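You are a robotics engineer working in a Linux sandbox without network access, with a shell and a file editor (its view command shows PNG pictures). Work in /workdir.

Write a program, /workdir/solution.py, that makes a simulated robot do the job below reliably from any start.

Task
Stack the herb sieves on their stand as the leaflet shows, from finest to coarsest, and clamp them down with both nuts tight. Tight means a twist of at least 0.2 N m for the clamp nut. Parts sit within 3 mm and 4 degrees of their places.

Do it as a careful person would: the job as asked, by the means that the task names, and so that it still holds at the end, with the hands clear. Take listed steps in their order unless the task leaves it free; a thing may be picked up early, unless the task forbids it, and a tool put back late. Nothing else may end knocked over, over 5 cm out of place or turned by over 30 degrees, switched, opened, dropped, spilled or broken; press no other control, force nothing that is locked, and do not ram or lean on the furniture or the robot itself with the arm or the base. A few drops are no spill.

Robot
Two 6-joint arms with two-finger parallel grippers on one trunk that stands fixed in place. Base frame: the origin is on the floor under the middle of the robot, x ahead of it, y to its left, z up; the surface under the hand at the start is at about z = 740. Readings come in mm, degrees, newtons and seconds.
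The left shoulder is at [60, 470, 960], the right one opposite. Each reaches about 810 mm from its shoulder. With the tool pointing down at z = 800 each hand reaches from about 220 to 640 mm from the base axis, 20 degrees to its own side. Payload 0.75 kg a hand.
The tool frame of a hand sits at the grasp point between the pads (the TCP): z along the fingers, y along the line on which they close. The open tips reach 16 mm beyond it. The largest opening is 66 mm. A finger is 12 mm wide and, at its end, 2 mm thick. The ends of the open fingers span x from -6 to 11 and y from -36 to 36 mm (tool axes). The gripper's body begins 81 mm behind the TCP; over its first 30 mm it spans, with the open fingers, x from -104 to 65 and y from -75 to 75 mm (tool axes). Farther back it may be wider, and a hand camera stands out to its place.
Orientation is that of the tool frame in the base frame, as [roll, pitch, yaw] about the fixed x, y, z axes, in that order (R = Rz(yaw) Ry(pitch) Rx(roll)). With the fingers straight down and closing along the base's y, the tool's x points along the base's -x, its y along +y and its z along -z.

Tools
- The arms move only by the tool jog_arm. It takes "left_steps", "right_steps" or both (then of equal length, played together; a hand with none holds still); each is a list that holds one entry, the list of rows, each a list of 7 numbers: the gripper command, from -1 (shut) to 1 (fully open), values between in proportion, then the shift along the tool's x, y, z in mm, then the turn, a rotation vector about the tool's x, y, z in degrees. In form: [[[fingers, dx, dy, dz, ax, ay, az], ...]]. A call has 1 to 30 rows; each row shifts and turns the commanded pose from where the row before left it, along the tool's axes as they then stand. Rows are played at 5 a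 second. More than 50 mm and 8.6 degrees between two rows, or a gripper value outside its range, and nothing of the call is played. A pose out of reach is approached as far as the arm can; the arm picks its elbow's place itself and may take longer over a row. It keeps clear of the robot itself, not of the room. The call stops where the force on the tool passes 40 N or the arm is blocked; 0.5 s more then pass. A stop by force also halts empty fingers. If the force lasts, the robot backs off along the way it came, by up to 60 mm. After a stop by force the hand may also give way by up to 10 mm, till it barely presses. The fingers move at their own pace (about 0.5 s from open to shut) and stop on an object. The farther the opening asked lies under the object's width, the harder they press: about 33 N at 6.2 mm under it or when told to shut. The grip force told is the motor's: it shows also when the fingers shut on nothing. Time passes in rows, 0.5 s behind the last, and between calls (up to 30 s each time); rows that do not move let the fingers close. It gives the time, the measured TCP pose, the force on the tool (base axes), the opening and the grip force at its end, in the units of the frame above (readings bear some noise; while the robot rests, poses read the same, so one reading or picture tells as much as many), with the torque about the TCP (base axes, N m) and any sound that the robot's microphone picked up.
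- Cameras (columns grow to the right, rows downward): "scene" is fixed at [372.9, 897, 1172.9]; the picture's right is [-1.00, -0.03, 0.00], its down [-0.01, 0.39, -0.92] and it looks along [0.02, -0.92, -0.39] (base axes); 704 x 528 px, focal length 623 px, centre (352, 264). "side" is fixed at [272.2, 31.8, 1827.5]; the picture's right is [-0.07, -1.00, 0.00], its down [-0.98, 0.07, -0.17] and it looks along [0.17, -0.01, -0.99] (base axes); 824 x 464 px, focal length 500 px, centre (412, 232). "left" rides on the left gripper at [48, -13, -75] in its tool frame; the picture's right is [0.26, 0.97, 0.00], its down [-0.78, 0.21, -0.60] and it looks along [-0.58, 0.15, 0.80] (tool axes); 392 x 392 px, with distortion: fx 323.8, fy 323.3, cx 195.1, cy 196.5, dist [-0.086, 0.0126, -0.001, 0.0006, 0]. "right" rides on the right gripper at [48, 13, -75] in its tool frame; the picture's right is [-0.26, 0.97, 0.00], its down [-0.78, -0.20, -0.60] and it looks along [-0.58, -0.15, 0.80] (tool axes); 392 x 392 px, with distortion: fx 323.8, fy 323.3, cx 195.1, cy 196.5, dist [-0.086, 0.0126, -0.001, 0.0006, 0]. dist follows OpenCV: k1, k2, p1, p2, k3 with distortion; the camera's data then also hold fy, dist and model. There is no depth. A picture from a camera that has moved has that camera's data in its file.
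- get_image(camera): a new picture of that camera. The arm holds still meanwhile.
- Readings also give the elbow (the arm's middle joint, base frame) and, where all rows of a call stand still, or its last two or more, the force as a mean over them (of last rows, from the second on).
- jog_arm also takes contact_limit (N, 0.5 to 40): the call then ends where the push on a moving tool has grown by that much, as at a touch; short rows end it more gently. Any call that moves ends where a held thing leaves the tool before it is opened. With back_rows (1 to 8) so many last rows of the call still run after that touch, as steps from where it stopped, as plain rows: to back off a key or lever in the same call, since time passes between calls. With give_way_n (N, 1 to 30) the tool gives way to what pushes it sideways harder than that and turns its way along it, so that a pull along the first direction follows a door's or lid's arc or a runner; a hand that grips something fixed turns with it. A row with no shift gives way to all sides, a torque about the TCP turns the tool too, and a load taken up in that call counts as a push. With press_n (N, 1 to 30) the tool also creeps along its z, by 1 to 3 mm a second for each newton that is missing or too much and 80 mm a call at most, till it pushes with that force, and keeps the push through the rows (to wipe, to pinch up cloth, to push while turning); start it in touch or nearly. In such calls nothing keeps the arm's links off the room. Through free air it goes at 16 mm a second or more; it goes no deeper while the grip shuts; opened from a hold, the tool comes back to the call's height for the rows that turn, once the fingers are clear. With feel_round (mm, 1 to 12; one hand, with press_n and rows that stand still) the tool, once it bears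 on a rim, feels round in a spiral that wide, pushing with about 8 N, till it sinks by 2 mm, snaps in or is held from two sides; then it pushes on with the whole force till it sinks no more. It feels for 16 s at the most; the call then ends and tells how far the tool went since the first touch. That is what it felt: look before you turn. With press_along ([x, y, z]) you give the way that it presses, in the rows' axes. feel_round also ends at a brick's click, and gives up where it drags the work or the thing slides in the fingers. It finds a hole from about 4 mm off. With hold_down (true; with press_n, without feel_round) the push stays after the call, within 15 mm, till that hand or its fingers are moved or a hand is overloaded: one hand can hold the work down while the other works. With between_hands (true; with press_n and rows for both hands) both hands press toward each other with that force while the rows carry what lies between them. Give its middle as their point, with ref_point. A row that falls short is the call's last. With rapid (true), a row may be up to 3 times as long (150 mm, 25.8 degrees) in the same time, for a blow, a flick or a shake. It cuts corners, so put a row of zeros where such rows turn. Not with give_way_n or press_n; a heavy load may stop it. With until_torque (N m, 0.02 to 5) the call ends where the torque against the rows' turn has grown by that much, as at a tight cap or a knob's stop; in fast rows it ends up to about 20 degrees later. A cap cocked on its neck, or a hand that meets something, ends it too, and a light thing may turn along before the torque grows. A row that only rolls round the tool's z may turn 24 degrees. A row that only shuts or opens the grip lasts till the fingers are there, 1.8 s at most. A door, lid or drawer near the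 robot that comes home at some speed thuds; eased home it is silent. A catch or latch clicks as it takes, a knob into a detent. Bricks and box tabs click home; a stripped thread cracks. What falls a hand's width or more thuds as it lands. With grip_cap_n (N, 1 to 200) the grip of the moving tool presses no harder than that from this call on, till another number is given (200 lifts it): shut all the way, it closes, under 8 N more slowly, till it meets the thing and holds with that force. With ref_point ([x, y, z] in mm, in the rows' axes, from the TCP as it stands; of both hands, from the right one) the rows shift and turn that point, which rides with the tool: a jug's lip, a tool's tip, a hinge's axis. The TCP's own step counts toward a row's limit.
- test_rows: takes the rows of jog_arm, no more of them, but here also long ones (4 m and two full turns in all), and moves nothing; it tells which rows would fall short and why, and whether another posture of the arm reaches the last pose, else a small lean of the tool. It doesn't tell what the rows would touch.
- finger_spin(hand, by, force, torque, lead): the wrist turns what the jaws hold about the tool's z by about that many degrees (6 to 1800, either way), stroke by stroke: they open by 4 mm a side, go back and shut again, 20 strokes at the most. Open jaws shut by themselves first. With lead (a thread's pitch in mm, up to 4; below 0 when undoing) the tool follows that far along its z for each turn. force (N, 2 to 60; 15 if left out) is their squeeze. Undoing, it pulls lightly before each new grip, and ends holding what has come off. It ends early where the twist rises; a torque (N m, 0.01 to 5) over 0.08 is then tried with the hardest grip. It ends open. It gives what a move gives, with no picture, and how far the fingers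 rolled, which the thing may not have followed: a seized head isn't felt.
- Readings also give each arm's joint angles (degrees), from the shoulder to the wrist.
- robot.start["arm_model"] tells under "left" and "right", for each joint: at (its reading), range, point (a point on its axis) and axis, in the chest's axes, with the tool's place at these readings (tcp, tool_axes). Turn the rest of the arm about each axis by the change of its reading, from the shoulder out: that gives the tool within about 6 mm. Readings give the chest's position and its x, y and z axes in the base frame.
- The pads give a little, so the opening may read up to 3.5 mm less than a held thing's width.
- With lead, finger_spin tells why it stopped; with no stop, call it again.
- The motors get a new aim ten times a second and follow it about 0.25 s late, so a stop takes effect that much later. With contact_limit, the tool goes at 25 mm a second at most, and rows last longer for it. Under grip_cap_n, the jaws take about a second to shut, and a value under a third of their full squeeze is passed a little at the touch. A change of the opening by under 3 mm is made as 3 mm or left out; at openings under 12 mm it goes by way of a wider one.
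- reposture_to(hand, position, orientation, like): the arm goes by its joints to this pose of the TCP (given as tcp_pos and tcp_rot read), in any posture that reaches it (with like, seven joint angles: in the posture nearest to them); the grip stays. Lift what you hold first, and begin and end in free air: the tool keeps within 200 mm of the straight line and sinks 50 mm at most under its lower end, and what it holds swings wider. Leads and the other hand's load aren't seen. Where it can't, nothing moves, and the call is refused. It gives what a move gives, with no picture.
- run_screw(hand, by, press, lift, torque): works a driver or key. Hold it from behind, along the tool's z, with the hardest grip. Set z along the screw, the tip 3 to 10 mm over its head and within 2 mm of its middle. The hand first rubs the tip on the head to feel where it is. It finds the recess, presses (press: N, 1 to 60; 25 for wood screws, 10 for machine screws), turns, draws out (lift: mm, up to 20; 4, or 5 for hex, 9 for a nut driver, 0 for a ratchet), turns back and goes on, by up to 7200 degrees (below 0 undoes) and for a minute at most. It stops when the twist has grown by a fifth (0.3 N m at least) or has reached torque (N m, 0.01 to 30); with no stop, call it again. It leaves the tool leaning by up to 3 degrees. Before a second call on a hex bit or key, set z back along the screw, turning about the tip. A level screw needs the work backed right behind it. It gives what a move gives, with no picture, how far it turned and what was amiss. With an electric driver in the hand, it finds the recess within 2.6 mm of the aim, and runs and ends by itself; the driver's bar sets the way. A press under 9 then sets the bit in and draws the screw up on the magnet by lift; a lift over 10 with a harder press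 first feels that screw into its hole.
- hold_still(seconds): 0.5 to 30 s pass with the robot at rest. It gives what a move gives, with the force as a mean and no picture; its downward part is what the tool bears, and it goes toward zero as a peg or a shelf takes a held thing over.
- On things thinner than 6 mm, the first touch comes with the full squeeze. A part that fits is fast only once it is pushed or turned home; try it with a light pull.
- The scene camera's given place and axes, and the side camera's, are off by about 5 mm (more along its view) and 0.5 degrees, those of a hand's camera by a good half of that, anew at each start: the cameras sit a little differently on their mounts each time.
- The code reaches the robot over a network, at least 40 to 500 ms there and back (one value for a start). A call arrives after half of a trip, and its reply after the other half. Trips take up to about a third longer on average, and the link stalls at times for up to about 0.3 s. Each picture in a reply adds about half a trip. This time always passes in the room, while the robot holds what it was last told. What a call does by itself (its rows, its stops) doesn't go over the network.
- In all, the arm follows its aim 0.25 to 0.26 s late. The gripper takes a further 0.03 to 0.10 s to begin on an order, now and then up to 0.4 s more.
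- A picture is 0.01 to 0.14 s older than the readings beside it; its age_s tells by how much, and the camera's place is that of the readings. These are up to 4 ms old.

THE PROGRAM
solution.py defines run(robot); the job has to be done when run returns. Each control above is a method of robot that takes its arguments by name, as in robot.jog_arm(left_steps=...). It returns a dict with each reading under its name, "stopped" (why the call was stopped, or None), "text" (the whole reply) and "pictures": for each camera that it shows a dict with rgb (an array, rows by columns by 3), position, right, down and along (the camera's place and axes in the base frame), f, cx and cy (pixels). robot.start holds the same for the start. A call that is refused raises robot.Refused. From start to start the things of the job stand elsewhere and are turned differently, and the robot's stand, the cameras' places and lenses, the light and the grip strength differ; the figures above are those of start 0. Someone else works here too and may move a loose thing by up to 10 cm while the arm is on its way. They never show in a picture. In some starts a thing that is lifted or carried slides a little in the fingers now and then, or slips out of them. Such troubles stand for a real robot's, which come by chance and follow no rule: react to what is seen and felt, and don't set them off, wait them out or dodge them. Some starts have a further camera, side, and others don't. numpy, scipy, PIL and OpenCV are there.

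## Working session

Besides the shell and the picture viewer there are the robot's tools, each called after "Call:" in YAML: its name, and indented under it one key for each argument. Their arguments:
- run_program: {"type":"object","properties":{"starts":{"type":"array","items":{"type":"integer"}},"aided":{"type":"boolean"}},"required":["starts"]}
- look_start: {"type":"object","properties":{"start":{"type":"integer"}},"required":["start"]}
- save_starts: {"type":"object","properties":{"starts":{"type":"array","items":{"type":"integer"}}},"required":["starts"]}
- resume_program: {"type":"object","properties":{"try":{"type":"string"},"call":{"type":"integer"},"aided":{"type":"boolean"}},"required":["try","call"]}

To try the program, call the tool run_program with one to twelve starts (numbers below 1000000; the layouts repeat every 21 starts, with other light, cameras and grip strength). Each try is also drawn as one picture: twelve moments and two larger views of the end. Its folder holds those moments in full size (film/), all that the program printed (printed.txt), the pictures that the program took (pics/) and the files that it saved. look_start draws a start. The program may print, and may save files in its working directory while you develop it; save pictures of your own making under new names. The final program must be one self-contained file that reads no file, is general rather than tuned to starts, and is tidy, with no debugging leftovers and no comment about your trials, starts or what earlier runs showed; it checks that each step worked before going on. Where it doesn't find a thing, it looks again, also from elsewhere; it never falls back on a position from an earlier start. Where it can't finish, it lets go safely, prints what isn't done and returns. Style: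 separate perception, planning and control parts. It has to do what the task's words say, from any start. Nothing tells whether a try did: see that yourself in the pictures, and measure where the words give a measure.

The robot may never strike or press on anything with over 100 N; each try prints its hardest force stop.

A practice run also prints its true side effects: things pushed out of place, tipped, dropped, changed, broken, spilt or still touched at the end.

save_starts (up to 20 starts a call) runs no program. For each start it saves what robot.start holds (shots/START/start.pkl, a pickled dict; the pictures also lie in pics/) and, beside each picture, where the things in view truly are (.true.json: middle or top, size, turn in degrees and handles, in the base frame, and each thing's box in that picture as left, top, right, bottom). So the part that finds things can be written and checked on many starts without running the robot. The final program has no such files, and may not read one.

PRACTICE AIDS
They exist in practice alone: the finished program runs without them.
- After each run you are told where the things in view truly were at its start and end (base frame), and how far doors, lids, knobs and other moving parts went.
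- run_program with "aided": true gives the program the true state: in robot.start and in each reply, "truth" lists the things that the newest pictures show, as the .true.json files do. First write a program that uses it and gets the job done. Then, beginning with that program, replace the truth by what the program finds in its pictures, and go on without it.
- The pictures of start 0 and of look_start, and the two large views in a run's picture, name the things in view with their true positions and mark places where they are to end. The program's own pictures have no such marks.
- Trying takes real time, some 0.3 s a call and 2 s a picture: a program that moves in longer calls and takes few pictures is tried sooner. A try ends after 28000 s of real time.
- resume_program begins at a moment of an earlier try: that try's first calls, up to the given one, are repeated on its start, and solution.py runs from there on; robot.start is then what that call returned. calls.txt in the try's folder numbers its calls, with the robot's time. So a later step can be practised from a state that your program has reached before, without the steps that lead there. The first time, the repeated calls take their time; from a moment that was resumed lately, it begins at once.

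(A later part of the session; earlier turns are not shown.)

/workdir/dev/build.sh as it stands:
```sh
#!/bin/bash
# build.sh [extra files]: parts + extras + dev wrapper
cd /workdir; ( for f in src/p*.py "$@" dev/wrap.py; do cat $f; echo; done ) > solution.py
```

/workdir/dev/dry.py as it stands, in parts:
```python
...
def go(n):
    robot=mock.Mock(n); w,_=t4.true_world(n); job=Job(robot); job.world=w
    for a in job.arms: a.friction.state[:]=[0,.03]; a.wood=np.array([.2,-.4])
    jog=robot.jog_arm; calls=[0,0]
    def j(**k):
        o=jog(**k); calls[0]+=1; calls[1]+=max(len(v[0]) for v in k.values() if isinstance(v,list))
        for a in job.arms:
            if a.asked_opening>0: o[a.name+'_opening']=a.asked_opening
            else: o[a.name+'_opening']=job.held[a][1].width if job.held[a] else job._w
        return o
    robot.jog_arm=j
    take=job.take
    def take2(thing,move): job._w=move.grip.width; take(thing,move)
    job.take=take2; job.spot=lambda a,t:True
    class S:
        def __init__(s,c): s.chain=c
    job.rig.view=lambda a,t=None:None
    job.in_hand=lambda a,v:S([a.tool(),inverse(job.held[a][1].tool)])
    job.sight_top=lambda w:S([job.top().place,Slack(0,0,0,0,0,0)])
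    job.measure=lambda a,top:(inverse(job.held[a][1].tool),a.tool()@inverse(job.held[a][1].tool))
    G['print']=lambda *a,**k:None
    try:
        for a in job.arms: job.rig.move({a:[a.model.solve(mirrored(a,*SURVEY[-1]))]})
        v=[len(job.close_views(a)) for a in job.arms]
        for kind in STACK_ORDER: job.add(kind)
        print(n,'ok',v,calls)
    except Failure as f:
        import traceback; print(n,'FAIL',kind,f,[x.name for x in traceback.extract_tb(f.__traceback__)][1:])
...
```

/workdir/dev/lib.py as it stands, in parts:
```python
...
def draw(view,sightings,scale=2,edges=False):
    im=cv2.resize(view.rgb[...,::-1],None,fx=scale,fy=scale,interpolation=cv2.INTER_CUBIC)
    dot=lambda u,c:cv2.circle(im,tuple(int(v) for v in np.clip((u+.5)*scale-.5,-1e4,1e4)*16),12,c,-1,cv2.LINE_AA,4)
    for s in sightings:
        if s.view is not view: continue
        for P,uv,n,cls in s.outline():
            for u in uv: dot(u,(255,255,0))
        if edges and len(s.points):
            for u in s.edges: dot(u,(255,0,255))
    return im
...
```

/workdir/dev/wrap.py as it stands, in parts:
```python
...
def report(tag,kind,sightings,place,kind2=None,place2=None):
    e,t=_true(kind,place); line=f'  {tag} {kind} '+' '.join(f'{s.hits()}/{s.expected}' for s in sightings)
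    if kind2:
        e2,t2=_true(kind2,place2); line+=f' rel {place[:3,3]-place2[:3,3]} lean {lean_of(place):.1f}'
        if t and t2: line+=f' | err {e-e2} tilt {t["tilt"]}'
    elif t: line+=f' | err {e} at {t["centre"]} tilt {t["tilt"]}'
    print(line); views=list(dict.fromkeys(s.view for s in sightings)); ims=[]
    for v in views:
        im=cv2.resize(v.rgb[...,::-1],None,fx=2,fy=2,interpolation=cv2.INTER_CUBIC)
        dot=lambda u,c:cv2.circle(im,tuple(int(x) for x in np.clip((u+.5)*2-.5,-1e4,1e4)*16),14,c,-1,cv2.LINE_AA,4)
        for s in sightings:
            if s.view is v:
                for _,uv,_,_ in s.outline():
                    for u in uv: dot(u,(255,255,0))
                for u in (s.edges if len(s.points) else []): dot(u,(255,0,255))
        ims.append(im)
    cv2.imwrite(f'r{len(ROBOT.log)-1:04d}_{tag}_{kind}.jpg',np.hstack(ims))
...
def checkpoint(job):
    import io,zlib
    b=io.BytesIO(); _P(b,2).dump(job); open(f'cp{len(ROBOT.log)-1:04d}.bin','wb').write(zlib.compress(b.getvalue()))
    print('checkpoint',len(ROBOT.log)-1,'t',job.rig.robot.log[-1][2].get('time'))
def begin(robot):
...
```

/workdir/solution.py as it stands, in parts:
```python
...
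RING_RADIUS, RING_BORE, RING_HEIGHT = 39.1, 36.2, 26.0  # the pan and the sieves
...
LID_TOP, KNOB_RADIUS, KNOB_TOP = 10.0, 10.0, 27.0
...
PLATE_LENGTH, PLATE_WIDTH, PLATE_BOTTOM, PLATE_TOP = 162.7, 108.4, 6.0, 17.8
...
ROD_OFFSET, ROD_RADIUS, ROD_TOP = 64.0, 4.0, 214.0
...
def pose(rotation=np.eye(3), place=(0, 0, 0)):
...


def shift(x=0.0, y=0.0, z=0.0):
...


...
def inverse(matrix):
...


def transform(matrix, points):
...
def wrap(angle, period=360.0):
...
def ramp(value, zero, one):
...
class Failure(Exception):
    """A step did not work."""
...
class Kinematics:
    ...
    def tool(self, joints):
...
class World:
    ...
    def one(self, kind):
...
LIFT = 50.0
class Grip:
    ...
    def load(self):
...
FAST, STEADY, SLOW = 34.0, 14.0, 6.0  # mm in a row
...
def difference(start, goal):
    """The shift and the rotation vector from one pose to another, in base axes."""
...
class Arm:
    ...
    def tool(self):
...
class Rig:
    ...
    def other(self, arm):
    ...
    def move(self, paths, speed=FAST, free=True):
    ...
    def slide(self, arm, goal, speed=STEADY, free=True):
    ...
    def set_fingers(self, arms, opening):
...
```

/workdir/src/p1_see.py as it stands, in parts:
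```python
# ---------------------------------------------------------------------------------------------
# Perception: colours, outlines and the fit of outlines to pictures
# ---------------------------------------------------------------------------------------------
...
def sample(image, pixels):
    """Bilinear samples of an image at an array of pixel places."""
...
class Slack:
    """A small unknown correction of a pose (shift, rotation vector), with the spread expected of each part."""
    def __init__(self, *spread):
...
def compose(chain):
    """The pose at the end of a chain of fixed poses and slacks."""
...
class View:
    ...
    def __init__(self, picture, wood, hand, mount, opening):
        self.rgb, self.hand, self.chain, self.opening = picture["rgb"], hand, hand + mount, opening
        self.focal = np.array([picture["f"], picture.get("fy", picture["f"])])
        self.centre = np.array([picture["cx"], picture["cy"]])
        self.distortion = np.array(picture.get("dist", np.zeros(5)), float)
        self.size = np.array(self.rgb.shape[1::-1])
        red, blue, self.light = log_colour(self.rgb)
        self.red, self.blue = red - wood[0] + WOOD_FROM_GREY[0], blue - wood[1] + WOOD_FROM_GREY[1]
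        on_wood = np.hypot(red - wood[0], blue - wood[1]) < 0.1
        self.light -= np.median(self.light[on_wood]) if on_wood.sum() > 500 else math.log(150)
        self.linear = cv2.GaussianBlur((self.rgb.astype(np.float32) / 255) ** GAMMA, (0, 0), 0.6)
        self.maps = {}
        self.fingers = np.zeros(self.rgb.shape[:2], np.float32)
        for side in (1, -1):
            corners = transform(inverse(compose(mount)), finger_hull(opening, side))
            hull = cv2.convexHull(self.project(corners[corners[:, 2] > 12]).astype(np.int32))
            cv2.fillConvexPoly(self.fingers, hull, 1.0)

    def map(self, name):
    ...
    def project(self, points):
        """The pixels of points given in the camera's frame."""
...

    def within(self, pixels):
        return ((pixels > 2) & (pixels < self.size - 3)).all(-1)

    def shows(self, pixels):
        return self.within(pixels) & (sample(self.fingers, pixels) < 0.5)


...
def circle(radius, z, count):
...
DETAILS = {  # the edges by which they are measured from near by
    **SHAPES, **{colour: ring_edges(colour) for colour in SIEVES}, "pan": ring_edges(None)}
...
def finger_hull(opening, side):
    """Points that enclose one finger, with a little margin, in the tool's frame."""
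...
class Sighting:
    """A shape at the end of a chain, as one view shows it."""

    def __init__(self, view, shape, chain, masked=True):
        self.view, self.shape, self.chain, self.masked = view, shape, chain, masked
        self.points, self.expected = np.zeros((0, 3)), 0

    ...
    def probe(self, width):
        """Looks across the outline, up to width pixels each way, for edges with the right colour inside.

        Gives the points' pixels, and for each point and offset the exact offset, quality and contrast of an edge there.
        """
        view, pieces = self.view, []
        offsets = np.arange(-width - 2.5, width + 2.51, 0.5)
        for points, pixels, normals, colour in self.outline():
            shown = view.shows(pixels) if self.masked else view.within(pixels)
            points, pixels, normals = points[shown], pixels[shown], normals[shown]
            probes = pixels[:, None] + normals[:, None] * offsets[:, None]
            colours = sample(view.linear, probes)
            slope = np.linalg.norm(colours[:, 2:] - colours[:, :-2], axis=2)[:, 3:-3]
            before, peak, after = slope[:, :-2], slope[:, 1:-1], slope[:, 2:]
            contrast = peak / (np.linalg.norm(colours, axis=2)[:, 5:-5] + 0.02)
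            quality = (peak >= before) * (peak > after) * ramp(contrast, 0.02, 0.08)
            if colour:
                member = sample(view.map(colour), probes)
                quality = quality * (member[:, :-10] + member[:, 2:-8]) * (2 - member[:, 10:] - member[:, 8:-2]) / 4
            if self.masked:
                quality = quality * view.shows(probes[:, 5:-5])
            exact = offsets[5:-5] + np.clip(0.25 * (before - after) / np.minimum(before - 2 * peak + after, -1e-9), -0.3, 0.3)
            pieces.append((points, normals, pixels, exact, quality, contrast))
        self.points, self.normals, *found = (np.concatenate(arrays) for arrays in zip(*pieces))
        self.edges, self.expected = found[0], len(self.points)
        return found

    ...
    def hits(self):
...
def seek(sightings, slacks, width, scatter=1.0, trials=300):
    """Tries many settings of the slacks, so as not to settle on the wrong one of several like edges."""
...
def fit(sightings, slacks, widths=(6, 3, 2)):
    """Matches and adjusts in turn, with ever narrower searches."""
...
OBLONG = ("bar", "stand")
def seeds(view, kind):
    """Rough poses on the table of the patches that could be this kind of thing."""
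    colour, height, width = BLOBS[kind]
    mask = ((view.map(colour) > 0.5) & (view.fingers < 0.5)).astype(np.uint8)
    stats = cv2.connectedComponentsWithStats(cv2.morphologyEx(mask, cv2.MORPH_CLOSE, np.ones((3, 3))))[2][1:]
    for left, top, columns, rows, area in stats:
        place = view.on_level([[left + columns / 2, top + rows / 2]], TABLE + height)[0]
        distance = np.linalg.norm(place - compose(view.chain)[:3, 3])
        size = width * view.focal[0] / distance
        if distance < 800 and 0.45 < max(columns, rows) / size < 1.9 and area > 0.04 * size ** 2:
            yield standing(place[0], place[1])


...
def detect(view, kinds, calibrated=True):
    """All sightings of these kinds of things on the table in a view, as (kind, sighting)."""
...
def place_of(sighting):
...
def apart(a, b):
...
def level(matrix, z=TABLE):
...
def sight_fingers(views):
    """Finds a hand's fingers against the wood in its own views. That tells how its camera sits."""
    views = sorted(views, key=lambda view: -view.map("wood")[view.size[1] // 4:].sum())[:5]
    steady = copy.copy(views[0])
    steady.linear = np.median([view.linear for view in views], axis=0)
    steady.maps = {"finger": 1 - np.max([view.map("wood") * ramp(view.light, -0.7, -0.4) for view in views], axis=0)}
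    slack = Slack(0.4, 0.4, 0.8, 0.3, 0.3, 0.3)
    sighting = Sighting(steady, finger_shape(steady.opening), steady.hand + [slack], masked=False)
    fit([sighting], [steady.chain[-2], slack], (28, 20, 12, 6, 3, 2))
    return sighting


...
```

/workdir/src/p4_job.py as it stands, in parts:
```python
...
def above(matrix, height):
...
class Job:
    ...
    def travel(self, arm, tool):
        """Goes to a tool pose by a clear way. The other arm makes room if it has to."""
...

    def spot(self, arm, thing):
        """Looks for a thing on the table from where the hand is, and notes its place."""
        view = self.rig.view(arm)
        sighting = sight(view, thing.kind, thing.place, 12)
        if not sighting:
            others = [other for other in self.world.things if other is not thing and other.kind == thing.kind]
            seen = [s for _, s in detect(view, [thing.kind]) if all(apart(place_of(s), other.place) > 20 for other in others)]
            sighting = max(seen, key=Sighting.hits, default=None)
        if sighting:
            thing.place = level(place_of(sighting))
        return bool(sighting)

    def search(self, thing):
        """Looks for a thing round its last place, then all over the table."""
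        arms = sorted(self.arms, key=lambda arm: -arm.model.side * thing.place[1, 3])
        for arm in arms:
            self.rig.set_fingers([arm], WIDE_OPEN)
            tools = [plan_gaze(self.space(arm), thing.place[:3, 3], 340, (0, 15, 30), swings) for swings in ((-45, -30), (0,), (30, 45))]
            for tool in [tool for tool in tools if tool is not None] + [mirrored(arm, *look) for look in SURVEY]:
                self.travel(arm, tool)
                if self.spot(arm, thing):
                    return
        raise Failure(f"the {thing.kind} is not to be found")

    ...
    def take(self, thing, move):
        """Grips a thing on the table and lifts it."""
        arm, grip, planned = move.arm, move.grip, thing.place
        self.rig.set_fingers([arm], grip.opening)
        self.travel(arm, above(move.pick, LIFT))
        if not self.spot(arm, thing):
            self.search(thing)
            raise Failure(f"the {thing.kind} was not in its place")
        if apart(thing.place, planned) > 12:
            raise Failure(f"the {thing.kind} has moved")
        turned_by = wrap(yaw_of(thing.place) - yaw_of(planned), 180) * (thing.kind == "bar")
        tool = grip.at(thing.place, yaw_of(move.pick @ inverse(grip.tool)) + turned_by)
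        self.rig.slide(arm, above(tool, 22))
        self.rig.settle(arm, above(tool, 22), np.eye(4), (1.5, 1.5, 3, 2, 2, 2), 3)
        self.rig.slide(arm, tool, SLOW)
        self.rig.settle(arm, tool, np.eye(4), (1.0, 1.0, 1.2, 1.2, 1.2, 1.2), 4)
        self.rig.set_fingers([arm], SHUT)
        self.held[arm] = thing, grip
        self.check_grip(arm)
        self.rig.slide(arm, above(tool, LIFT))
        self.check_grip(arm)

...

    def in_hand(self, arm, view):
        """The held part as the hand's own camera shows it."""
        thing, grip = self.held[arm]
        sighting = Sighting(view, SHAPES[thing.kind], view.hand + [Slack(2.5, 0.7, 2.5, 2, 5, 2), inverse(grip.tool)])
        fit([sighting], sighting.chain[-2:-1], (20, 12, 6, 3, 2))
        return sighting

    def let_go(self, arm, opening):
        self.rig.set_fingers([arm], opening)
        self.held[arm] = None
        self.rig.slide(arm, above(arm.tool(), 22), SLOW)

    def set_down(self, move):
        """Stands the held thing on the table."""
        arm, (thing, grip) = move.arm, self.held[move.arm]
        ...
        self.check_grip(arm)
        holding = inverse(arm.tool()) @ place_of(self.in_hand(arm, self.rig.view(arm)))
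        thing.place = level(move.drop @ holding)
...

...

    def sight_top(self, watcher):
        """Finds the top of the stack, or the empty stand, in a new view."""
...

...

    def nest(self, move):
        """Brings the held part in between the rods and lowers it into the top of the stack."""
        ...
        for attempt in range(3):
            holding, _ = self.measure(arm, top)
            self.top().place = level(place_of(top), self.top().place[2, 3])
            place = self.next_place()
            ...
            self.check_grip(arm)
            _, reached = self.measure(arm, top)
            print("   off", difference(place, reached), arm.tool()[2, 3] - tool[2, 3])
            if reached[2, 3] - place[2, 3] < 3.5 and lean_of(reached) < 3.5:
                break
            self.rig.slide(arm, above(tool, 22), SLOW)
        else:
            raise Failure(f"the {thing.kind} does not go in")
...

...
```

View /workdir/v/a.png

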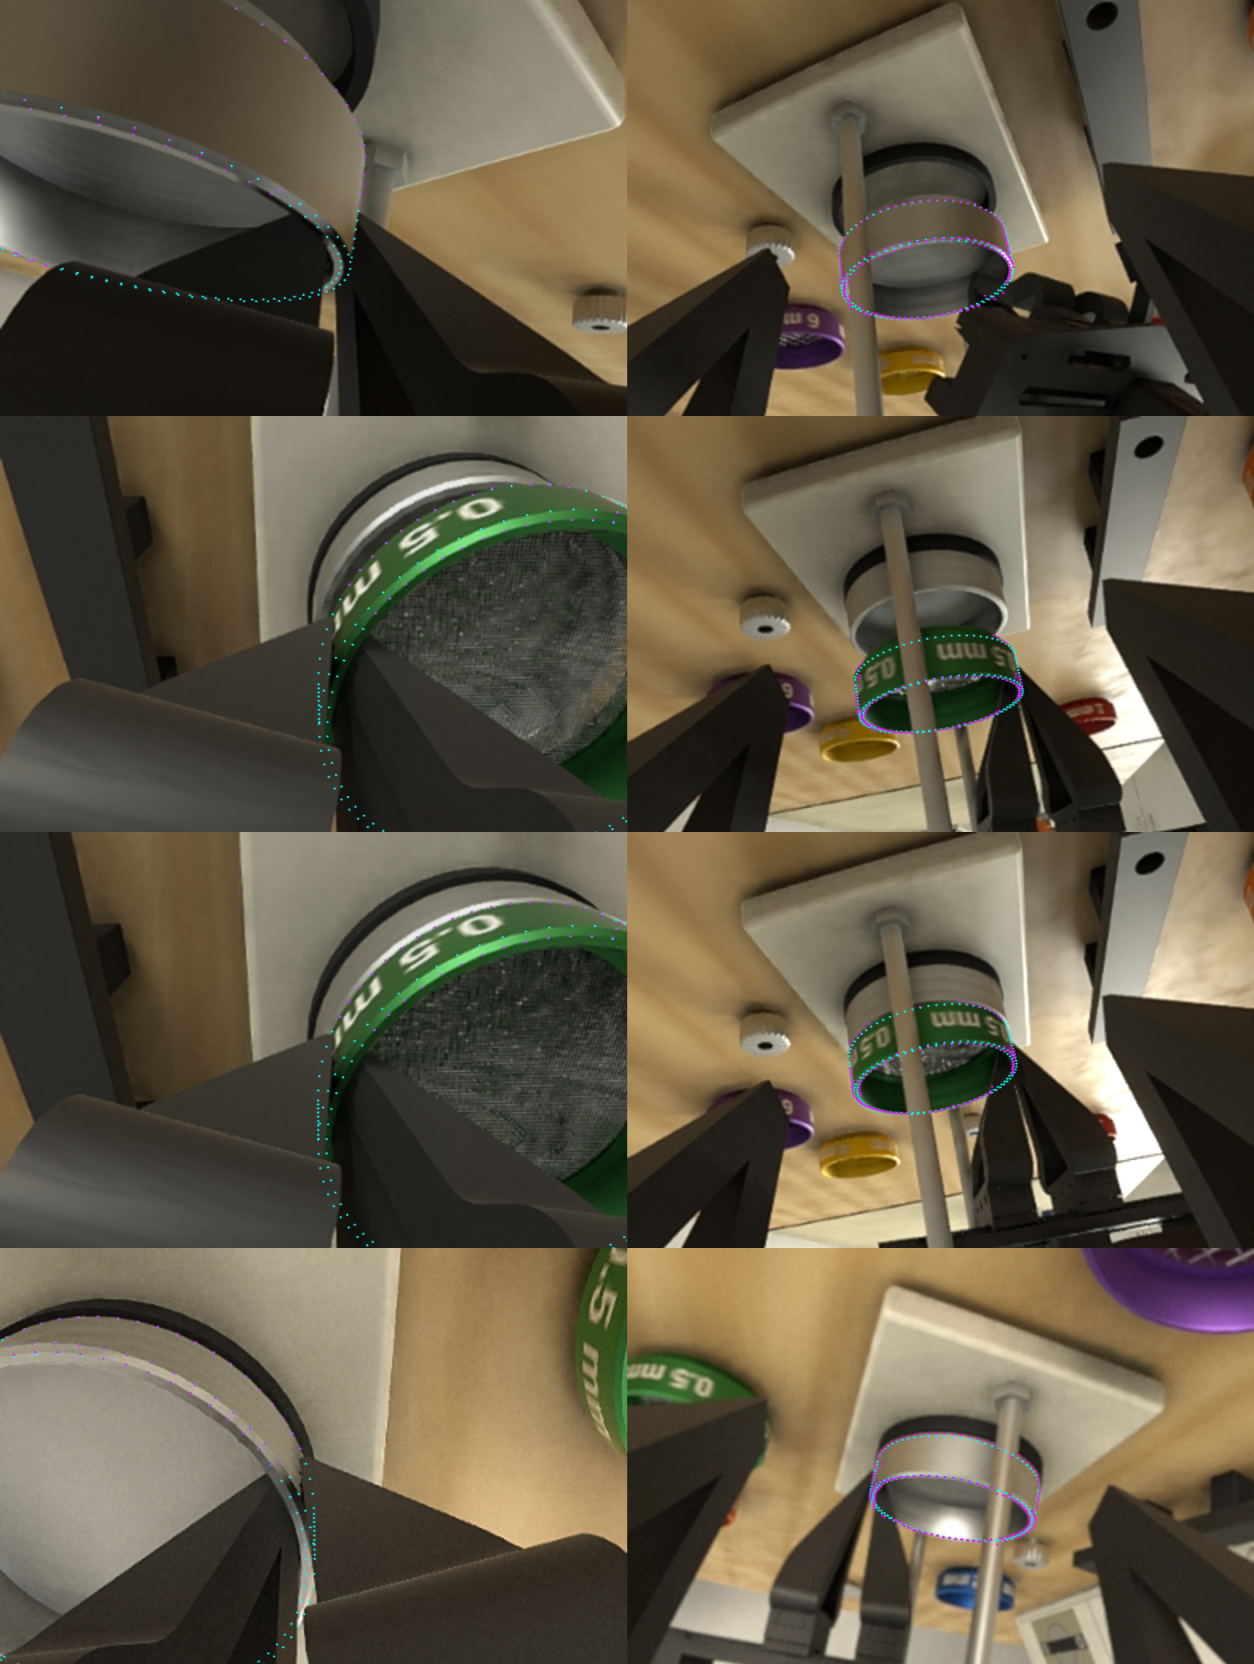

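```bash
cd /workdir; python3 - <<'EOF'
s=open('src/p1_see.py').read()
s=s.replace('''        self.fingers = np.zeros(self.rgb.shape[:2], np.float32)
        for side in (1, -1):
            corners = transform(inverse(compose(mount)), finger_hull(opening, side))
            hull = cv2.convexHull(self.project(corners[corners[:, 2] > 12]).astype(np.int32))
            cv2.fillConvexPoly(self.fingers, hull, 1.0)
''','''        self.hidden = np.zeros(self.rgb.shape[:2], np.float32)
        self.hidden = self.behind(*(transform(compose(hand), finger_hull(opening, side)) for side in (1, -1))).hidden

    def behind(self, *hulls):
        """The same view, less what lies behind the convex hull of each set of points."""
        view = copy.copy(self)
        view.hidden = self.hidden.copy()
        for points in hulls:
            points = transform(inverse(compose(self.chain)), points)
            if (points[:, 2] > 12).any():
                cv2.fillConvexPoly(view.hidden, cv2.convexHull(self.project(points[points[:, 2] > 12]).astype(np.int32)), 1.0)
        return view
''')
s=s.replace('''    def within(self, pixels):
        return ((pixels > 2) & (pixels < self.size - 3)).all(-1)

    def shows(self, pixels):
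        return self.within(pixels) & (sample(self.fingers, pixels) < 0.5)
''','''    def shows(self, pixels):
        return ((pixels > 2) & (pixels < self.size - 3)).all(-1) & (sample(self.hidden, pixels) < 0.5)
''')
s=s.replace('''    def __init__(self, view, shape, chain, masked=True):
        self.view, self.shape, self.chain, self.masked = view, shape, chain, masked''','''    def __init__(self, view, shape, chain):
        self.view, self.shape, self.chain = view, shape, chain''')
s=s.replace("shown = view.shows(pixels) if self.masked else view.within(pixels)","shown = view.shows(pixels)")
s=s.replace('''            if self.masked:
                quality = quality * view.shows(probes[:, 5:-5])
''','')
s=s.replace("quality = (peak >= before) * (peak > after) * ramp(contrast, 0.02, 0.08)","quality = (peak >= before) * (peak > after) * ramp(contrast, 0.02, 0.08) * view.shows(probes[:, 5:-5])")
s=s.replace("(view.fingers < 0.5)","(view.hidden < 0.5)")
s=s.replace("    steady.linear = np.median([view.linear for view in views], axis=0)\n","    steady.linear, steady.hidden = np.median([view.linear for view in views], axis=0), 0 * steady.hidden\n")
s=s.replace("steady.hand + [slack], masked=False)","steady.hand + [slack])")
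s=s.replace('''# ---------------------------------------------------------------------------------------------
# Perception: finding the things''','''def home_in(sightings, slacks, width):
    """Finds the best of all nearby fits."""
    seek(sightings, slacks, width)
    seek(sightings, slacks, 5, scatter=0.3)
    fit(sightings, slacks, (2, 2))


def shown_well(*sightings, share=0.45, least=25):
    return sum(s.hits() for s in sightings) >= max(least, share * sum(s.expected for s in sightings))


def cylinder_hull(place, radius, low, high):
    return transform(place, np.vstack([circle(radius, z, 24)[0] for z in np.linspace(low, high, 2 + int(high - low) // 30)]))


# ---------------------------------------------------------------------------------------------
# Perception: finding the things''')
open('src/p1_see.py','w').write(s)

s=open('src/p4_job.py').read()
old=s[s.index('    def spot(self'):s.index('    def search(')]
new='''    def confirm(self, arm, thing):
        """Whether a thing close under the hand is still in its place, which is then known more exactly."""
        slack = Slack(3, 3, 0.7, 0.3, 0.3, 2 * (thing.kind in OBLONG))
        sighting = Sighting(self.rig.view(arm), DETAILS[thing.kind], [thing.place, slack])
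        home_in([sighting], [slack], 16)
        report("confirm", thing.kind, [sighting], place_of(sighting))
        if shown_well(sighting):
            thing.place = level(place_of(sighting))
        return shown_well(sighting)

    def spot(self, arm, thing):
        """Looks for a thing anywhere on the table from where the hand is, and notes its place."""
        twins = [other for other in self.world.things if other is not thing and other.kind == thing.kind]
        seen = [sighting for _, sighting in detect(self.rig.view(arm), [thing.kind])
                if all(apart(place_of(sighting), twin.place) > 20 for twin in twins)]
        if seen:
            thing.place = level(place_of(max(seen, key=Sighting.hits)))
        return bool(seen)

'''
s=s.replace(old,new)
s=s.replace('''        if not self.spot(arm, thing):
            self.search(thing)
            raise Failure(f"the {thing.kind} was not in its place")
        if apart(thing.place, planned) > 12:
            raise Failure(f"the {thing.kind} has moved")
''','''        if not self.confirm(arm, thing):
            self.search(thing)
            if apart(thing.place, planned) > 6:
                raise Failure(f"the {thing.kind} has moved")
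            self.rig.set_fingers([arm], grip.opening)
            self.travel(arm, above(move.pick, LIFT))
''')
old=s[s.index('    def in_hand('):s.index('    def let_go(')]
new='''    def in_hand(self, arm, *views):
        """The held part as the hand's own view shows it, and any further views."""
        thing, grip = self.held[arm]
        chain = views[0].hand + [Slack(2.5, 0.7, 2.5, 2, 5, 2), inverse(grip.tool)]
        sightings = [Sighting(view, DETAILS[thing.kind], chain) for view in views]
        home_in(sightings, [chain[-2]] + [view.hand[-2] for view in views], 20)
        return sightings

'''
s=s.replace(old,new).replace("place_of(self.in_hand(arm, self.rig.view(arm)))","place_of(self.in_hand(arm, self.rig.view(arm))[0])")
old=s[s.index('    def sight_top('):s.index('    def nest(')]
new='''    def stack_view(self, arm):
        """A new view of the stack, less what a rod in front of it hides."""
        view, stand = self.rig.view(arm), self.world.one("stand").place
        eye = compose(view.chain)
        rods = [stand @ shift(x=offset) for offset in (ROD_OFFSET, -ROD_OFFSET)]
        return view.behind(*(cylinder_hull(rod, ROD_RADIUS + 1, PLATE_TOP, ROD_TOP) for rod in rods if apart(rod, eye) < apart(stand, eye)))

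    def sight_top(self, watcher):
        """Finds the top of the stack, or the empty stand, in a new view."""
        top = self.top()
        slack = Slack(3, 3, 0.7, 0.3, 0.3, 2 * (top.kind == "stand"))
        sighting = Sighting(self.stack_view(watcher), DETAILS[top.kind], [top.place, slack])
        home_in([sighting], [slack], 12)
        report("top", top.kind, [sighting], place_of(sighting))
        return sighting

    def measure(self, arm, top, earlier):
        """Fits the held part and the top of the stack to new views from both hands. Gives the part's pose."""
        views = [self.stack_view(arm), self.stack_view(self.rig.other(arm))]
        parts = self.in_hand(arm, *views)
        hull = cylinder_hull(place_of(parts[0]), RING_RADIUS + 0.5, 0, LID_TOP if self.held[arm][0].kind == "lid" else RING_HEIGHT)
        tops = [Sighting(view.behind(hull), top.shape, top.chain) for view in views]
        fit(parts + tops + earlier, [parts[0].chain[-2], top.chain[-1]] + [view.hand[-2] for view in views], (3, 2, 2))
        report("held", self.held[arm][0].kind, parts + tops, place_of(parts[0]), self.top().kind, place_of(top))
        return place_of(parts[0])

'''
s=s.replace(old,new)
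s=s.replace("            holding, _ = self.measure(arm, top)\n","            holding = inverse(arm.tool()) @ self.measure(arm, top, [top] * (attempt == 0))\n")
s=s.replace("            _, reached = self.measure(arm, top)\n","            reached = self.measure(arm, top, [])\n")
s=s.replace('''            print("   off", difference(place, reached), arm.tool()[2, 3] - tool[2, 3])
''','''            print("   off", difference(place, reached), round(arm.tool()[2, 3] - tool[2, 3], 1))
''')
s=s.replace('''            self.rig.slide(arm, above(tool, 22), SLOW)
        else:''','''            self.rig.slide(arm, above(arm.tool(), 22), SLOW)
        else:''')
open('src/p4_job.py','w').write(s)
s=open('dev/wrap.py').read()
s=s.replace("views=list(dict.fromkeys(s.view for s in sightings)); ims=[]","views=list({id(s.view.rgb):s.view for s in sightings}.values()); ims=[]").replace("if s.view is v:","if s.view.rgb is v.rgb:")
s=s.replace("                    for u in uv: dot(u,(255,255,0))","                    for u in uv[s.view.shows(uv)] if len(uv) else []: dot(u,(255,255,0))")
s=s.replace("    print(line); views","    open('report.txt','a').write(f'{len(ROBOT.log)-1}'+line+'\\n'); views")
s=s.replace("print('checkpoint',len(ROBOT.log)-1,'t',job.rig.robot.log[-1][2].get('time'))","print('cp',len(ROBOT.log)-1)")
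open('dev/wrap.py','w').write(s)
s=open('dev/lib.py').read().replace("if s.view is not view: continue","if s.view.rgb is not view.rgb: continue"); open('dev/lib.py','w').write(s)
s=open('dev/dry.py').read().replace("job.spot=lambda a,t:True","job.confirm=lambda a,t:True").replace("job.in_hand=lambda a,v:S([a.tool(),inverse(job.held[a][1].tool)])","job.in_hand=lambda a,v:[S([a.tool(),inverse(job.held[a][1].tool)])]").replace("job.measure=lambda a,top:(inverse(job.held[a][1].tool),a.tool()@inverse(job.held[a][1].tool))","job.measure=lambda a,top,e:a.tool()@inverse(job.held[a][1].tool)")
open('dev/dry.py','w').write(s)
EOF
dev/build.sh; cd dev; python3 dry.py 0; cat > replay.py <<'EOF'
"""Feeds a log's replies to solution.py for as long as it makes the same kinds of calls."""
import sys,runpy,os,pickle,shutil
run=sys.argv[1]; log=pickle.load(open(f'/workdir/runs/{run}/log.pkl','rb'))
class End(BaseException): pass
class R:
    Refused=type('Refused',(Exception,),{}); start=log[0][2]; i=0
    def __getattr__(s,n):
        def f(**k):
            s.i+=1
            if s.i>=len(log) or log[s.i][0]!=n or k.get('camera')!=log[s.i][1].get('camera'): raise End(f'diverged at {s.i}: {n}')
            return log[s.i][2]
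        return f
shutil.rmtree('/tmp/rp',ignore_errors=True); os.makedirs('/tmp/rp'); os.chdir('/tmp/rp')
try: runpy.run_path('/workdir/solution.py')['run'](R())
except End as e: print(e)
EOF
python3 replay.py 013_start2; cat /tmp/rp/report.txt
```

```text
0 ok [5, 4] [144, 1158]
cp 51
things gre red blu yel pur ora pan lid bar nut nut sta [array([ 0.1, -0. ,  0.2,  0.2, -1.1,  5.1]), array([-0.5, -0.3,  0.1,  2. ,  4.1, -2.4])]
pan left 41 -1
calls 63 pics 27 cpu 43
diverged at 64: jog_arm
54  confirm pan 79/94 | err [-5.5 -0.3 -0. ] at [324.0, -124.0, 753.0] tilt 0
```

Call:
run_program:
  starts: [0,2,5,9]
  aided: true

```text
start 0: the program ran to its end; ended at 259 s after 145 calls; force stops 0; side effects: sieve red is still touched; picture: runs/014_start0/film.png
truly, at the start (base frame, mm): catch pan middle [496.0, -302.0, 753.0], turned 66.0 degrees; green sieve middle [645.0, 239.0, 753.0], turned 104.0 degrees; red sieve middle [387.0, 265.0, 753.0], turned 95.0 degrees; blue sieve middle [617.0, -189.0, 753.0], turned -161.0 degrees; yellow sieve middle [562.0, 388.0, 753.0], turned -147.0 degrees; purple sieve middle [579.0, 124.0, 753.0], turned -97.0 degrees; orange sieve middle [500.0, -180.0, 753.0], turned -90.0 degrees; sieve lid middle [386.0, -121.0, 753.0], turned 40.0 degrees; clamp bar middle [383.0, 93.0, 755.0], turned -170.0 degrees; clamp nut middle [506.0, 255.0, 749.0], turned -75.0 degrees; clamp nut middle [542.0, -394.0, 749.0], turned -166.0 degrees; sieve stand middle [570.0, -20.0, 847.0], turned -90.0 degrees
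truly, at the end (base frame, mm): catch pan middle [571.0, -21.0, 772.0], turned 11.0 degrees; green sieve middle [571.0, -21.0, 791.0], turned 131.0 degrees; red sieve middle [574.0, -23.0, 835.0], turned 13.0 degrees; blue sieve middle [617.0, -189.0, 753.0], turned -161.0 degrees; yellow sieve middle [562.0, 388.0, 753.0], turned -147.0 degrees; purple sieve middle [579.0, 124.0, 753.0], turned -97.0 degrees; orange sieve middle [500.0, -180.0, 753.0], turned -90.0 degrees; sieve lid middle [386.0, -121.0, 753.0], turned 40.0 degrees; clamp bar middle [383.0, 93.0, 755.0], turned -170.0 degrees; clamp nut middle [506.0, 255.0, 749.0], turned -75.0 degrees; clamp nut middle [542.0, -394.0, 749.0], turned -166.0 degrees; sieve stand middle [570.0, -20.0, 847.0], turned -90.0 degrees; leaflet middle [846.0, -147.0, 873.0], turned -99.0 degrees
cp 46
things gre red blu yel pur ora pan lid bar nut nut sta [array([-0.5,  0.2, -0. ,  2.1, -0.5, -1.4]), array([ 0.5, -0. , -0.1, -1.4, -0.2,  0.8])]
pan right 41 -1
   off [ 1.7  0.8  2.2 -0.3 -1.1  0.4] 3.2
cp 72
green left 46 1
   off [-0.9  0.9  1.7  1.   0.1 -0. ] 2.0
cp 97
red left 46 1
   off [ 0.2 -1.9  1.5 -1.2 -3.7  0.2] -0.0
   off [ 1.9  0.1  5.2  0.2 -3.8  1.2] 6.7
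   off [ 0.8  0.1  6.6  0.9 -3.7  1. ] 7.2
Traceback (most recent call last):
  File "solution.py", line 1602, in run
    try: _run(ROBOT)
         ~~~~^^^^^^^
  File "solution.py", line 1580, in run
    job.add(kind)
    ~~~~~~~^^^^^^
  File "solution.py", line 1574, in add
    self.nest(move)
    ~~~~~~~~~^^^^^^
  File "solution.py", line 1553, in nest
    raise Failure(f"the {thing.kind} does not go in")
<run_path>.Failure: the red does not go in

calls 145 pics 53 cpu 49

start 2: the program ran to its end; ended at 382 s after 218 calls; force stops 0; side effects: sieve yellow is still touched; picture: runs/014_start2/film.png
truly, at the start (base frame, mm): catch pan middle [324.0, -124.0, 753.0], turned -150.0 degrees; green sieve middle [320.0, 238.0, 753.0], turned 168.0 degrees; red sieve middle [412.0, 426.0, 753.0], turned 42.0 degrees; blue sieve middle [434.0, -393.0, 753.0], turned 66.0 degrees; yellow sieve middle [641.0, 330.0, 753.0], turned -109.0 degrees; purple sieve middle [674.0, 194.0, 753.0], turned -169.0 degrees; orange sieve middle [321.0, 56.0, 753.0], turned 58.0 degrees; sieve lid middle [591.0, -227.0, 753.0], turned 108.0 degrees; clamp bar middle [420.0, 71.0, 755.0], turned -88.0 degrees; clamp nut middle [523.0, 320.0, 749.0], turned -60.0 degrees; clamp nut middle [610.0, 84.0, 749.0], turned 88.0 degrees; sieve stand middle [520.0, 80.0, 847.0], turned -90.0 degrees
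truly, at the end (base frame, mm): catch pan middle [520.0, 81.0, 772.0], turned -25.0 degrees; green sieve middle [520.0, 81.0, 791.0], turned 94.0 degrees; red sieve middle [520.0, 82.0, 810.0], turned -42.0 degrees; blue sieve middle [520.0, 83.0, 829.0], turned 172.0 degrees; yellow sieve middle [520.0, 83.0, 872.0], turned -152.0 degrees; purple sieve middle [674.0, 194.0, 753.0], turned -169.0 degrees; orange sieve middle [321.0, 56.0, 753.0], turned 58.0 degrees; sieve lid middle [591.0, -227.0, 753.0], turned 108.0 degrees; clamp bar middle [420.0, 71.0, 755.0], turned -88.0 degrees; clamp nut middle [523.0, 320.0, 749.0], turned -60.0 degrees; clamp nut middle [610.0, 84.0, 749.0], turned 88.0 degrees; sieve stand middle [520.0, 80.0, 847.0], turned -90.0 degrees; leaflet middle [792.0, -174.0, 873.0], turned -92.0 degrees
cp 51
things gre red blu yel pur ora pan lid bar nut nut sta [array([ 0.1, -0. ,  0.1,  0.2, -1. ,  5.1]), array([-0.5, -0.4,  0.2,  2. ,  4. , -2.4])]
pan left 41 -1
   off [-0.9 -2.3  2.6 -0.6  0.  -0.2] 1.8
cp 77
green left 0 1
   off [ 0.1 -1.3  2.8 -0.8 -0.5 -0.1] 2.3
cp 106
red left 0 1
   off [ 1.   0.3  1.3 -0.3 -0.1 -0.1] 1.2
cp 138
blue right 46 -1
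   off [ 0.1 -0.2  2.7  0.8 -1.7 -0. ] 2.0
cp 171
yellow left 10 1
   off [ 1.7 -0.2  8.9  2.7 -2.5  0.3] 5.7
   off [ 1.1 -0.6  3.9  0.1 -0.2  0.3] 4.9
   off [-0.4 -1.4  3.6 -0.4 -0.5 -0.1] 3.8
Traceback (most recent call last):
  File "solution.py", line 1602, in run
    try: _run(ROBOT)
         ~~~~^^^^^^^
  File "solution.py", line 1580, in run
    job.add(kind)
    ~~~~~~~^^^^^^
  File "solution.py", line 1574, in add
    self.nest(move)
    ~~~~~~~~~^^^^^^
  File "solution.py", line 1553, in nest
    raise Failure(f"the {thing.kind} does not go in")
<run_path>.Failure: the yellow does not go in

calls 218 pics 68 cpu 56

start 5: the program ran to its end; ended at 422 s after 201 calls; force stops 0; side effects: none; picture: runs/014_start5/film.png
truly, at the start (base frame, mm): catch pan middle [405.0, -459.0, 753.0], turned -168.0 degrees; green sieve middle [387.0, -208.0, 753.0], turned -124.0 degrees; red sieve middle [446.0, 274.0, 753.0], turned -72.0 degrees; blue sieve middle [620.0, -418.0, 753.0], turned 175.0 degrees; yellow sieve middle [479.0, 121.0, 753.0], turned 179.0 degrees; purple sieve middle [536.0, -8.0, 753.0], turned -114.0 degrees; orange sieve middle [360.0, -335.0, 753.0], turned 150.0 degrees; sieve lid middle [493.0, -578.0, 753.0], turned -89.0 degrees; clamp bar middle [653.0, -165.0, 755.0], turned -103.0 degrees; clamp nut middle [386.0, 4.0, 749.0], turned -66.0 degrees; clamp nut middle [618.0, -292.0, 749.0], turned -114.0 degrees; sieve stand middle [520.0, -170.0, 847.0], turned -90.0 degrees
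truly, at the end (base frame, mm): catch pan middle [520.0, -170.0, 772.0], turned -69.0 degrees; green sieve middle [520.0, -171.0, 791.0], turned -67.0 degrees; red sieve middle [520.0, -171.0, 810.0], turned -114.0 degrees; blue sieve middle [520.0, -172.0, 829.0], turned -135.0 degrees; yellow sieve middle [531.0, 104.0, 753.0], turned 179.0 degrees; purple sieve middle [536.0, -8.0, 753.0], turned -114.0 degrees; orange sieve middle [360.0, -335.0, 753.0], turned 150.0 degrees; sieve lid middle [493.0, -578.0, 753.0], turned -89.0 degrees; clamp bar middle [653.0, -165.0, 755.0], turned -103.0 degrees; clamp nut middle [386.0, 4.0, 749.0], turned -66.0 degrees; clamp nut middle [618.0, -292.0, 749.0], turned -114.0 degrees; sieve stand middle [520.0, -170.0, 847.0], turned -90.0 degrees
cp 46
things gre red blu yel pur ora pan lid bar nut nut sta [array([-0.7,  0.2,  0.1,  0.1, -0.1, -2.5]), array([ 0.9,  0.1,  0.3, -4.4, -0.1, -0.8])]
pan right 0 -1
   off [ 2.   0.6  3.7  1.5 -2.3 -0.1] 2.8
   off [ 0.4  0.5  0.4  0.4 -0.1 -0.1] 0.5
cp 85
green right 0 -1
   off [ 0.8 -0.3  1.6  0.3 -0.7  0.2] 1.5
cp 114
red right 0 -1
   off [ 0.4 -0.6  1.8  0.1 -0.7  0. ] 1.6
cp 162
blue right 0 -1
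   off [ 0.1 -1.   2.  -0.  -0.5  0.1] 1.8
cp 193
yellow right 46 1
Traceback (most recent call last):
  File "solution.py", line 1602, in run
    try: _run(ROBOT)
         ~~~~^^^^^^^
  File "solution.py", line 1580, in run
    job.add(kind)
    ~~~~~~~^^^^^^
  File "solution.py", line 1573, in add
    self.take(thing, move)
    ~~~~~~~~~^^^^^^^^^^^^^
  File "solution.py", line 1429, in take
    raise Failure(f"the {thing.kind} has moved")
<run_path>.Failure: the yellow has moved

calls 201 pics 61 cpu 56

start 9: the program ran to its end; ended at 173 s after 92 calls; force stops 0; side effects: sieve pan is still touched; picture: runs/014_start9/film.png
truly, at the start (base frame, mm): catch pan middle [497.0, -246.0, 753.0], turned 99.0 degrees; green sieve middle [324.0, 129.0, 753.0], turned 83.0 degrees; red sieve middle [510.0, 229.0, 753.0], turned -99.0 degrees; blue sieve middle [561.0, -364.0, 753.0], turned 90.0 degrees; yellow sieve middle [683.0, 259.0, 753.0], turned 113.0 degrees; purple sieve middle [693.0, 114.0, 753.0], turned 106.0 degrees; orange sieve middle [567.0, -129.0, 753.0], turned 170.0 degrees; sieve lid middle [609.0, -239.0, 753.0], turned 169.0 degrees; clamp bar middle [368.0, -126.0, 755.0], turned -169.0 degrees; clamp nut middle [418.0, 265.0, 749.0], turned -132.0 degrees; clamp nut middle [332.0, -66.0, 749.0], turned 78.0 degrees; sieve stand middle [520.0, 30.0, 847.0], turned -90.0 degrees
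truly, at the end (base frame, mm): catch pan middle [524.0, 33.0, 796.0], turned 38.0 degrees; green sieve middle [324.0, 129.0, 753.0], turned 83.0 degrees; red sieve middle [510.0, 229.0, 753.0], turned -99.0 degrees; blue sieve middle [561.0, -364.0, 753.0], turned 90.0 degrees; yellow sieve middle [683.0, 259.0, 753.0], turned 113.0 degrees; purple sieve middle [693.0, 114.0, 753.0], turned 106.0 degrees; orange sieve middle [567.0, -129.0, 753.0], turned 170.0 degrees; sieve lid middle [609.0, -239.0, 753.0], turned 169.0 degrees; clamp bar middle [368.0, -126.0, 755.0], turned -169.0 degrees; clamp nut middle [418.0, 265.0, 749.0], turned -132.0 degrees; clamp nut middle [332.0, -66.0, 749.0], turned 78.0 degrees; sieve stand middle [520.0, 30.0, 847.0], turned -90.0 degrees; leaflet middle [781.0, -211.0, 873.0], turned -90.0 degrees
cp 50
things gre red blu yel pur ora pan lid bar nut nut sta [array([ 0.2,  0. , -0.2, -0.7,  0.4, -1.6]), array([-0.1, -0. ,  0.2,  0.6, -1.7, -1.6])]
pan right 46 -1
   off [ 1.6  1.1  6.7 -1.  -2.4 -0.1] 5.5
   off [ 2.3  1.2  7.2 -0.7 -1.7 -0. ] 6.4
   off [-0.1  0.5  5.5 -2.4 -0.9 -0.3] 4.8
Traceback (most recent call last):
  File "solution.py", line 1602, in run
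    try: _run(ROBOT)
         ~~~~^^^^^^^
  File "solution.py", line 1580, in run
    job.add(kind)
    ~~~~~~~^^^^^^
  File "solution.py", line 1574, in add
    self.nest(move)
    ~~~~~~~~~^^^^^^
  File "solution.py", line 1553, in nest
    raise Failure(f"the {thing.kind} does not go in")
<run_path>.Failure: the pan does not go in

calls 92 pics 40 cpu 47
```

```bash
cd /workdir; for s in 0 2 9; do echo start $s; cat runs/014_start$s/report.txt; done
```

```text
start 0
49  confirm pan 63/73 | err [ 1.8  1.1 -0.2] at [496.0, -302.0, 753.0] tilt 0
57  top stand 184/188 | err [1.3 2.5 0.6] at [570.0, -20.0, 847.0] tilt 0
62  held pan 34/45 85/167 17/28 122/133 rel [ 1.9  1.8 37.4] lean 3.3 | err [-2.  -0.7  0.3] tilt 4
68  held pan 34/47 102/167 17/38 112/135 rel [ 1.   0.2 20.8] lean 1.1 | err [-0.6 -1.  -1.2] tilt 2
72  top pan 138/166 | err [2.6 2.  0.1] at [570.0, -20.0, 772.0] tilt 0
75  confirm green 50/65 | err [ 2.   1.6 -0. ] at [645.0, 239.0, 753.0] tilt 0
83  top pan 127/165 | err [ 2.1  1.2 -0.6] at [570.0, -20.0, 772.0] tilt 0
88  held green 22/52 73/168 32/36 81/102 rel [ 1.6 -3.3 38.1] lean 2.4 | err [ 0.  -0.4  0.1] tilt 1
93  held green 35/51 73/166 17/17 32/39 rel [ 0.4  0.8 19. ] lean 1.0 | err [ 0.4  0.6 -1. ] tilt 1
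97  top green 100/161 | err [ 0.4  2.2 -0.1] at [570.0, -20.0, 791.0] tilt 0
101  confirm red 40/69 | err [ 0.8 -0.6  0.6] at [387.0, 265.0, 753.0] tilt 0
109  top green 94/167 | err [ 2.6  0.9 -0.2] at [570.0, -20.0, 791.0] tilt 0
114  held red 22/45 76/169 21/50 58/111 rel [ 6.4  1.5 38.4] lean 5.0 | err [ 1.4  3.  -1.7] tilt 5
122  held red 33/47 77/163 16/21 21/36 rel [ 0.6 -1.3 21.2] lean 3.8 | err [-0.3 -1.   1.2] tilt 2
125  held red 17/41 59/162 28/54 54/101 rel [-3.  -0.3 37.6] lean 3.2 | err [-0.4  1.1  2.6] tilt 2
132  held red 37/48 79/167 3/15 25/44 rel [ 1.6 -1.1 23.6] lean 3.8 | err [-0.2 -1.2  1.6] tilt 4
135  held red 17/40 64/166 24/43 53/110 rel [ 1.7 -0.6 43. ] lean 0.3 | err [ 0.9 -0.6  3. ] tilt 4
144  held red 30/45 62/166 6/14 25/40 rel [ 0.9 -1.  24.6] lean 3.8 | err [-1.  -0.2  2.6] tilt 5
start 2
54  confirm pan 77/91 | err [-5.4 -0.2 -0. ] at [324.0, -124.0, 753.0] tilt 0
65  top stand 167/185 | err [-4.8  2.4 -1. ] at [520.0, 80.0, 847.0] tilt 0
69  held pan 35/49 123/151 21/28 121/133 rel [ 0.2  1.4 40.1] lean 0.6 | err [-1.1 -1.8  1.1] tilt 1
73  held pan 34/46 120/156 25/36 104/135 rel [-0.7 -2.3 20.6] lean 0.6 | err [-0.8 -3.2  1.6] tilt 0
77  top pan 137/159 | err [-6.8  1.3 -0.4] at [521.0, 80.0, 772.0] tilt 0
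80  confirm green 113/157 | err [-6.3  0.3  1.1] at [320.0, 238.0, 753.0] tilt 0
91  top pan 143/173 | err [-5.8  3.  -1.1] at [521.0, 80.0, 772.0] tilt 0
95  held green 29/47 95/174 39/61 91/118 rel [-0.9  0.9 40. ] lean 0.6 | err [ 0.2 -1.1  1. ] tilt 0
102  held green 31/48 107/173 15/34 38/41 rel [ 0.3 -1.1 20.1] lean 1.0 | err [-0.8 -0.9  1.1] tilt 0
106  top green 120/174 | err [-5.3  1.9 -0.5] at [519.0, 81.0, 791.0] tilt 0
110  confirm red 112/156 | err [-6.3  1.1  0.7] at [412.0, 426.0, 753.0] tilt 0
121  top green 119/173 | err [-5.4  1.4 -0.4] at [519.0, 81.0, 791.0] tilt 0
126  held red 27/49 97/176 25/43 72/122 rel [ 5.7  4.6 37.9] lean 0.6 | err [-0.3  0.7  0.9] tilt 1
134  held red 24/49 112/175 14/24 24/39 rel [ 0.6 -0.5 19.4] lean 0.3 | err [-0.5 -0.4  0.4] tilt 0
138  top red 123/172 | err [-4.9  3.4 -1.6] at [518.0, 81.0, 810.0] tilt 0
141  confirm blue 50/74 | err [-5.   0.4  0.1] at [434.0, -393.0, 753.0] tilt 0
151  top red 108/158 | err [-5.3  0.7 -1. ] at [518.0, 81.0, 810.0] tilt 0
155  held blue 17/37 62/166 13/34 70/101 rel [ 4.2  2.2 38.2] lean 2.4 | err [-0.2  0.6  0.2] tilt 3
167  held blue 25/37 50/159 17/17 28/36 rel [-0.4 -0.6 21.1] lean 1.9 | err [-0.8 -0.8  0. ] tilt 3
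171  top blue 92/158 | err [-4.7 -0.3 -1.9] at [518.0, 81.0, 829.0] tilt 0
174  confirm yellow 78/138 | err [-5.   1.6 -0.9] at [641.0, 330.0, 753.0] tilt 0
185  top blue 93/162 | err [-3.4  6.6 -2.6] at [518.0, 81.0, 829.0] tilt 0
190  held yellow 27/42 68/168 10/66 39/106 rel [ 0.1 -5.1 39. ] lean 0.3 | err [-1.9 -5.1  2. ] tilt 1
194  held yellow 25/41 63/168 14/66 24/55 rel [ 2.1  0.6 28.1] lean 3.7 | err [-1.5 -3.   4.1] tilt 4
197  held yellow 27/42 71/166 23/88 58/123 rel [ 2.2  0.5 48.2] lean 2.4 | err [-1.9 -3.   3.2] tilt 3
208  held yellow 26/42 78/165 5/21 10/34 rel [-1.  -0.8 21.5] lean 0.2 | err [-1.  -1.8  2.5] tilt 1
211  held yellow 27/42 72/166 22/72 53/119 rel [-0.8 -1.4 44.7] lean 0.3 | err [-0.7 -1.4  1.7] tilt 1
217  held yellow 26/42 77/165 4/21 9/36 rel [-0.8 -0.9 21.6] lean 0.6 | err [-2.  -0.8  1.6] tilt 1
start 9
53  confirm pan 51/55 | err [ 3.3  0.1 -0.2] at [497.0, -246.0, 753.0] tilt 0
60  top stand 185/188 | err [1.6 1.1 0.8] at [520.0, 30.0, 847.0] tilt 0
65  held pan 28/29 97/168 20/24 111/132 rel [ 1.5  1.6 38.3] lean 0.7 | err [-2.5 -1.4 -0.7] tilt 3
71  held pan 27/27 108/169 15/27 104/130 rel [ 0.7  1.3 24.7] lean 2.6 | err [-4.9 -0.8 -0.4] tilt 5
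74  held pan 28/29 96/168 21/26 131/136 rel [ 1.9  0.7 46. ] lean 2.0 | err [-4.5 -2.  -0.1] tilt 5
80  held pan 26/28 105/168 15/26 107/132 rel [ 2.2  1.6 25. ] lean 1.9 | err [-4.2 -1.7 -1. ] tilt 4
83  held pan 28/29 95/169 23/27 132/137 rel [ 3.   1.5 45.9] lean 1.1 | err [-3.1 -2.2 -0.1] tilt 4
91  held pan 25/28 102/168 16/28 107/131 rel [ 0.8  0.7 23.5] lean 2.6 | err [-1.4 -1.1 -1.5] tilt 5
```

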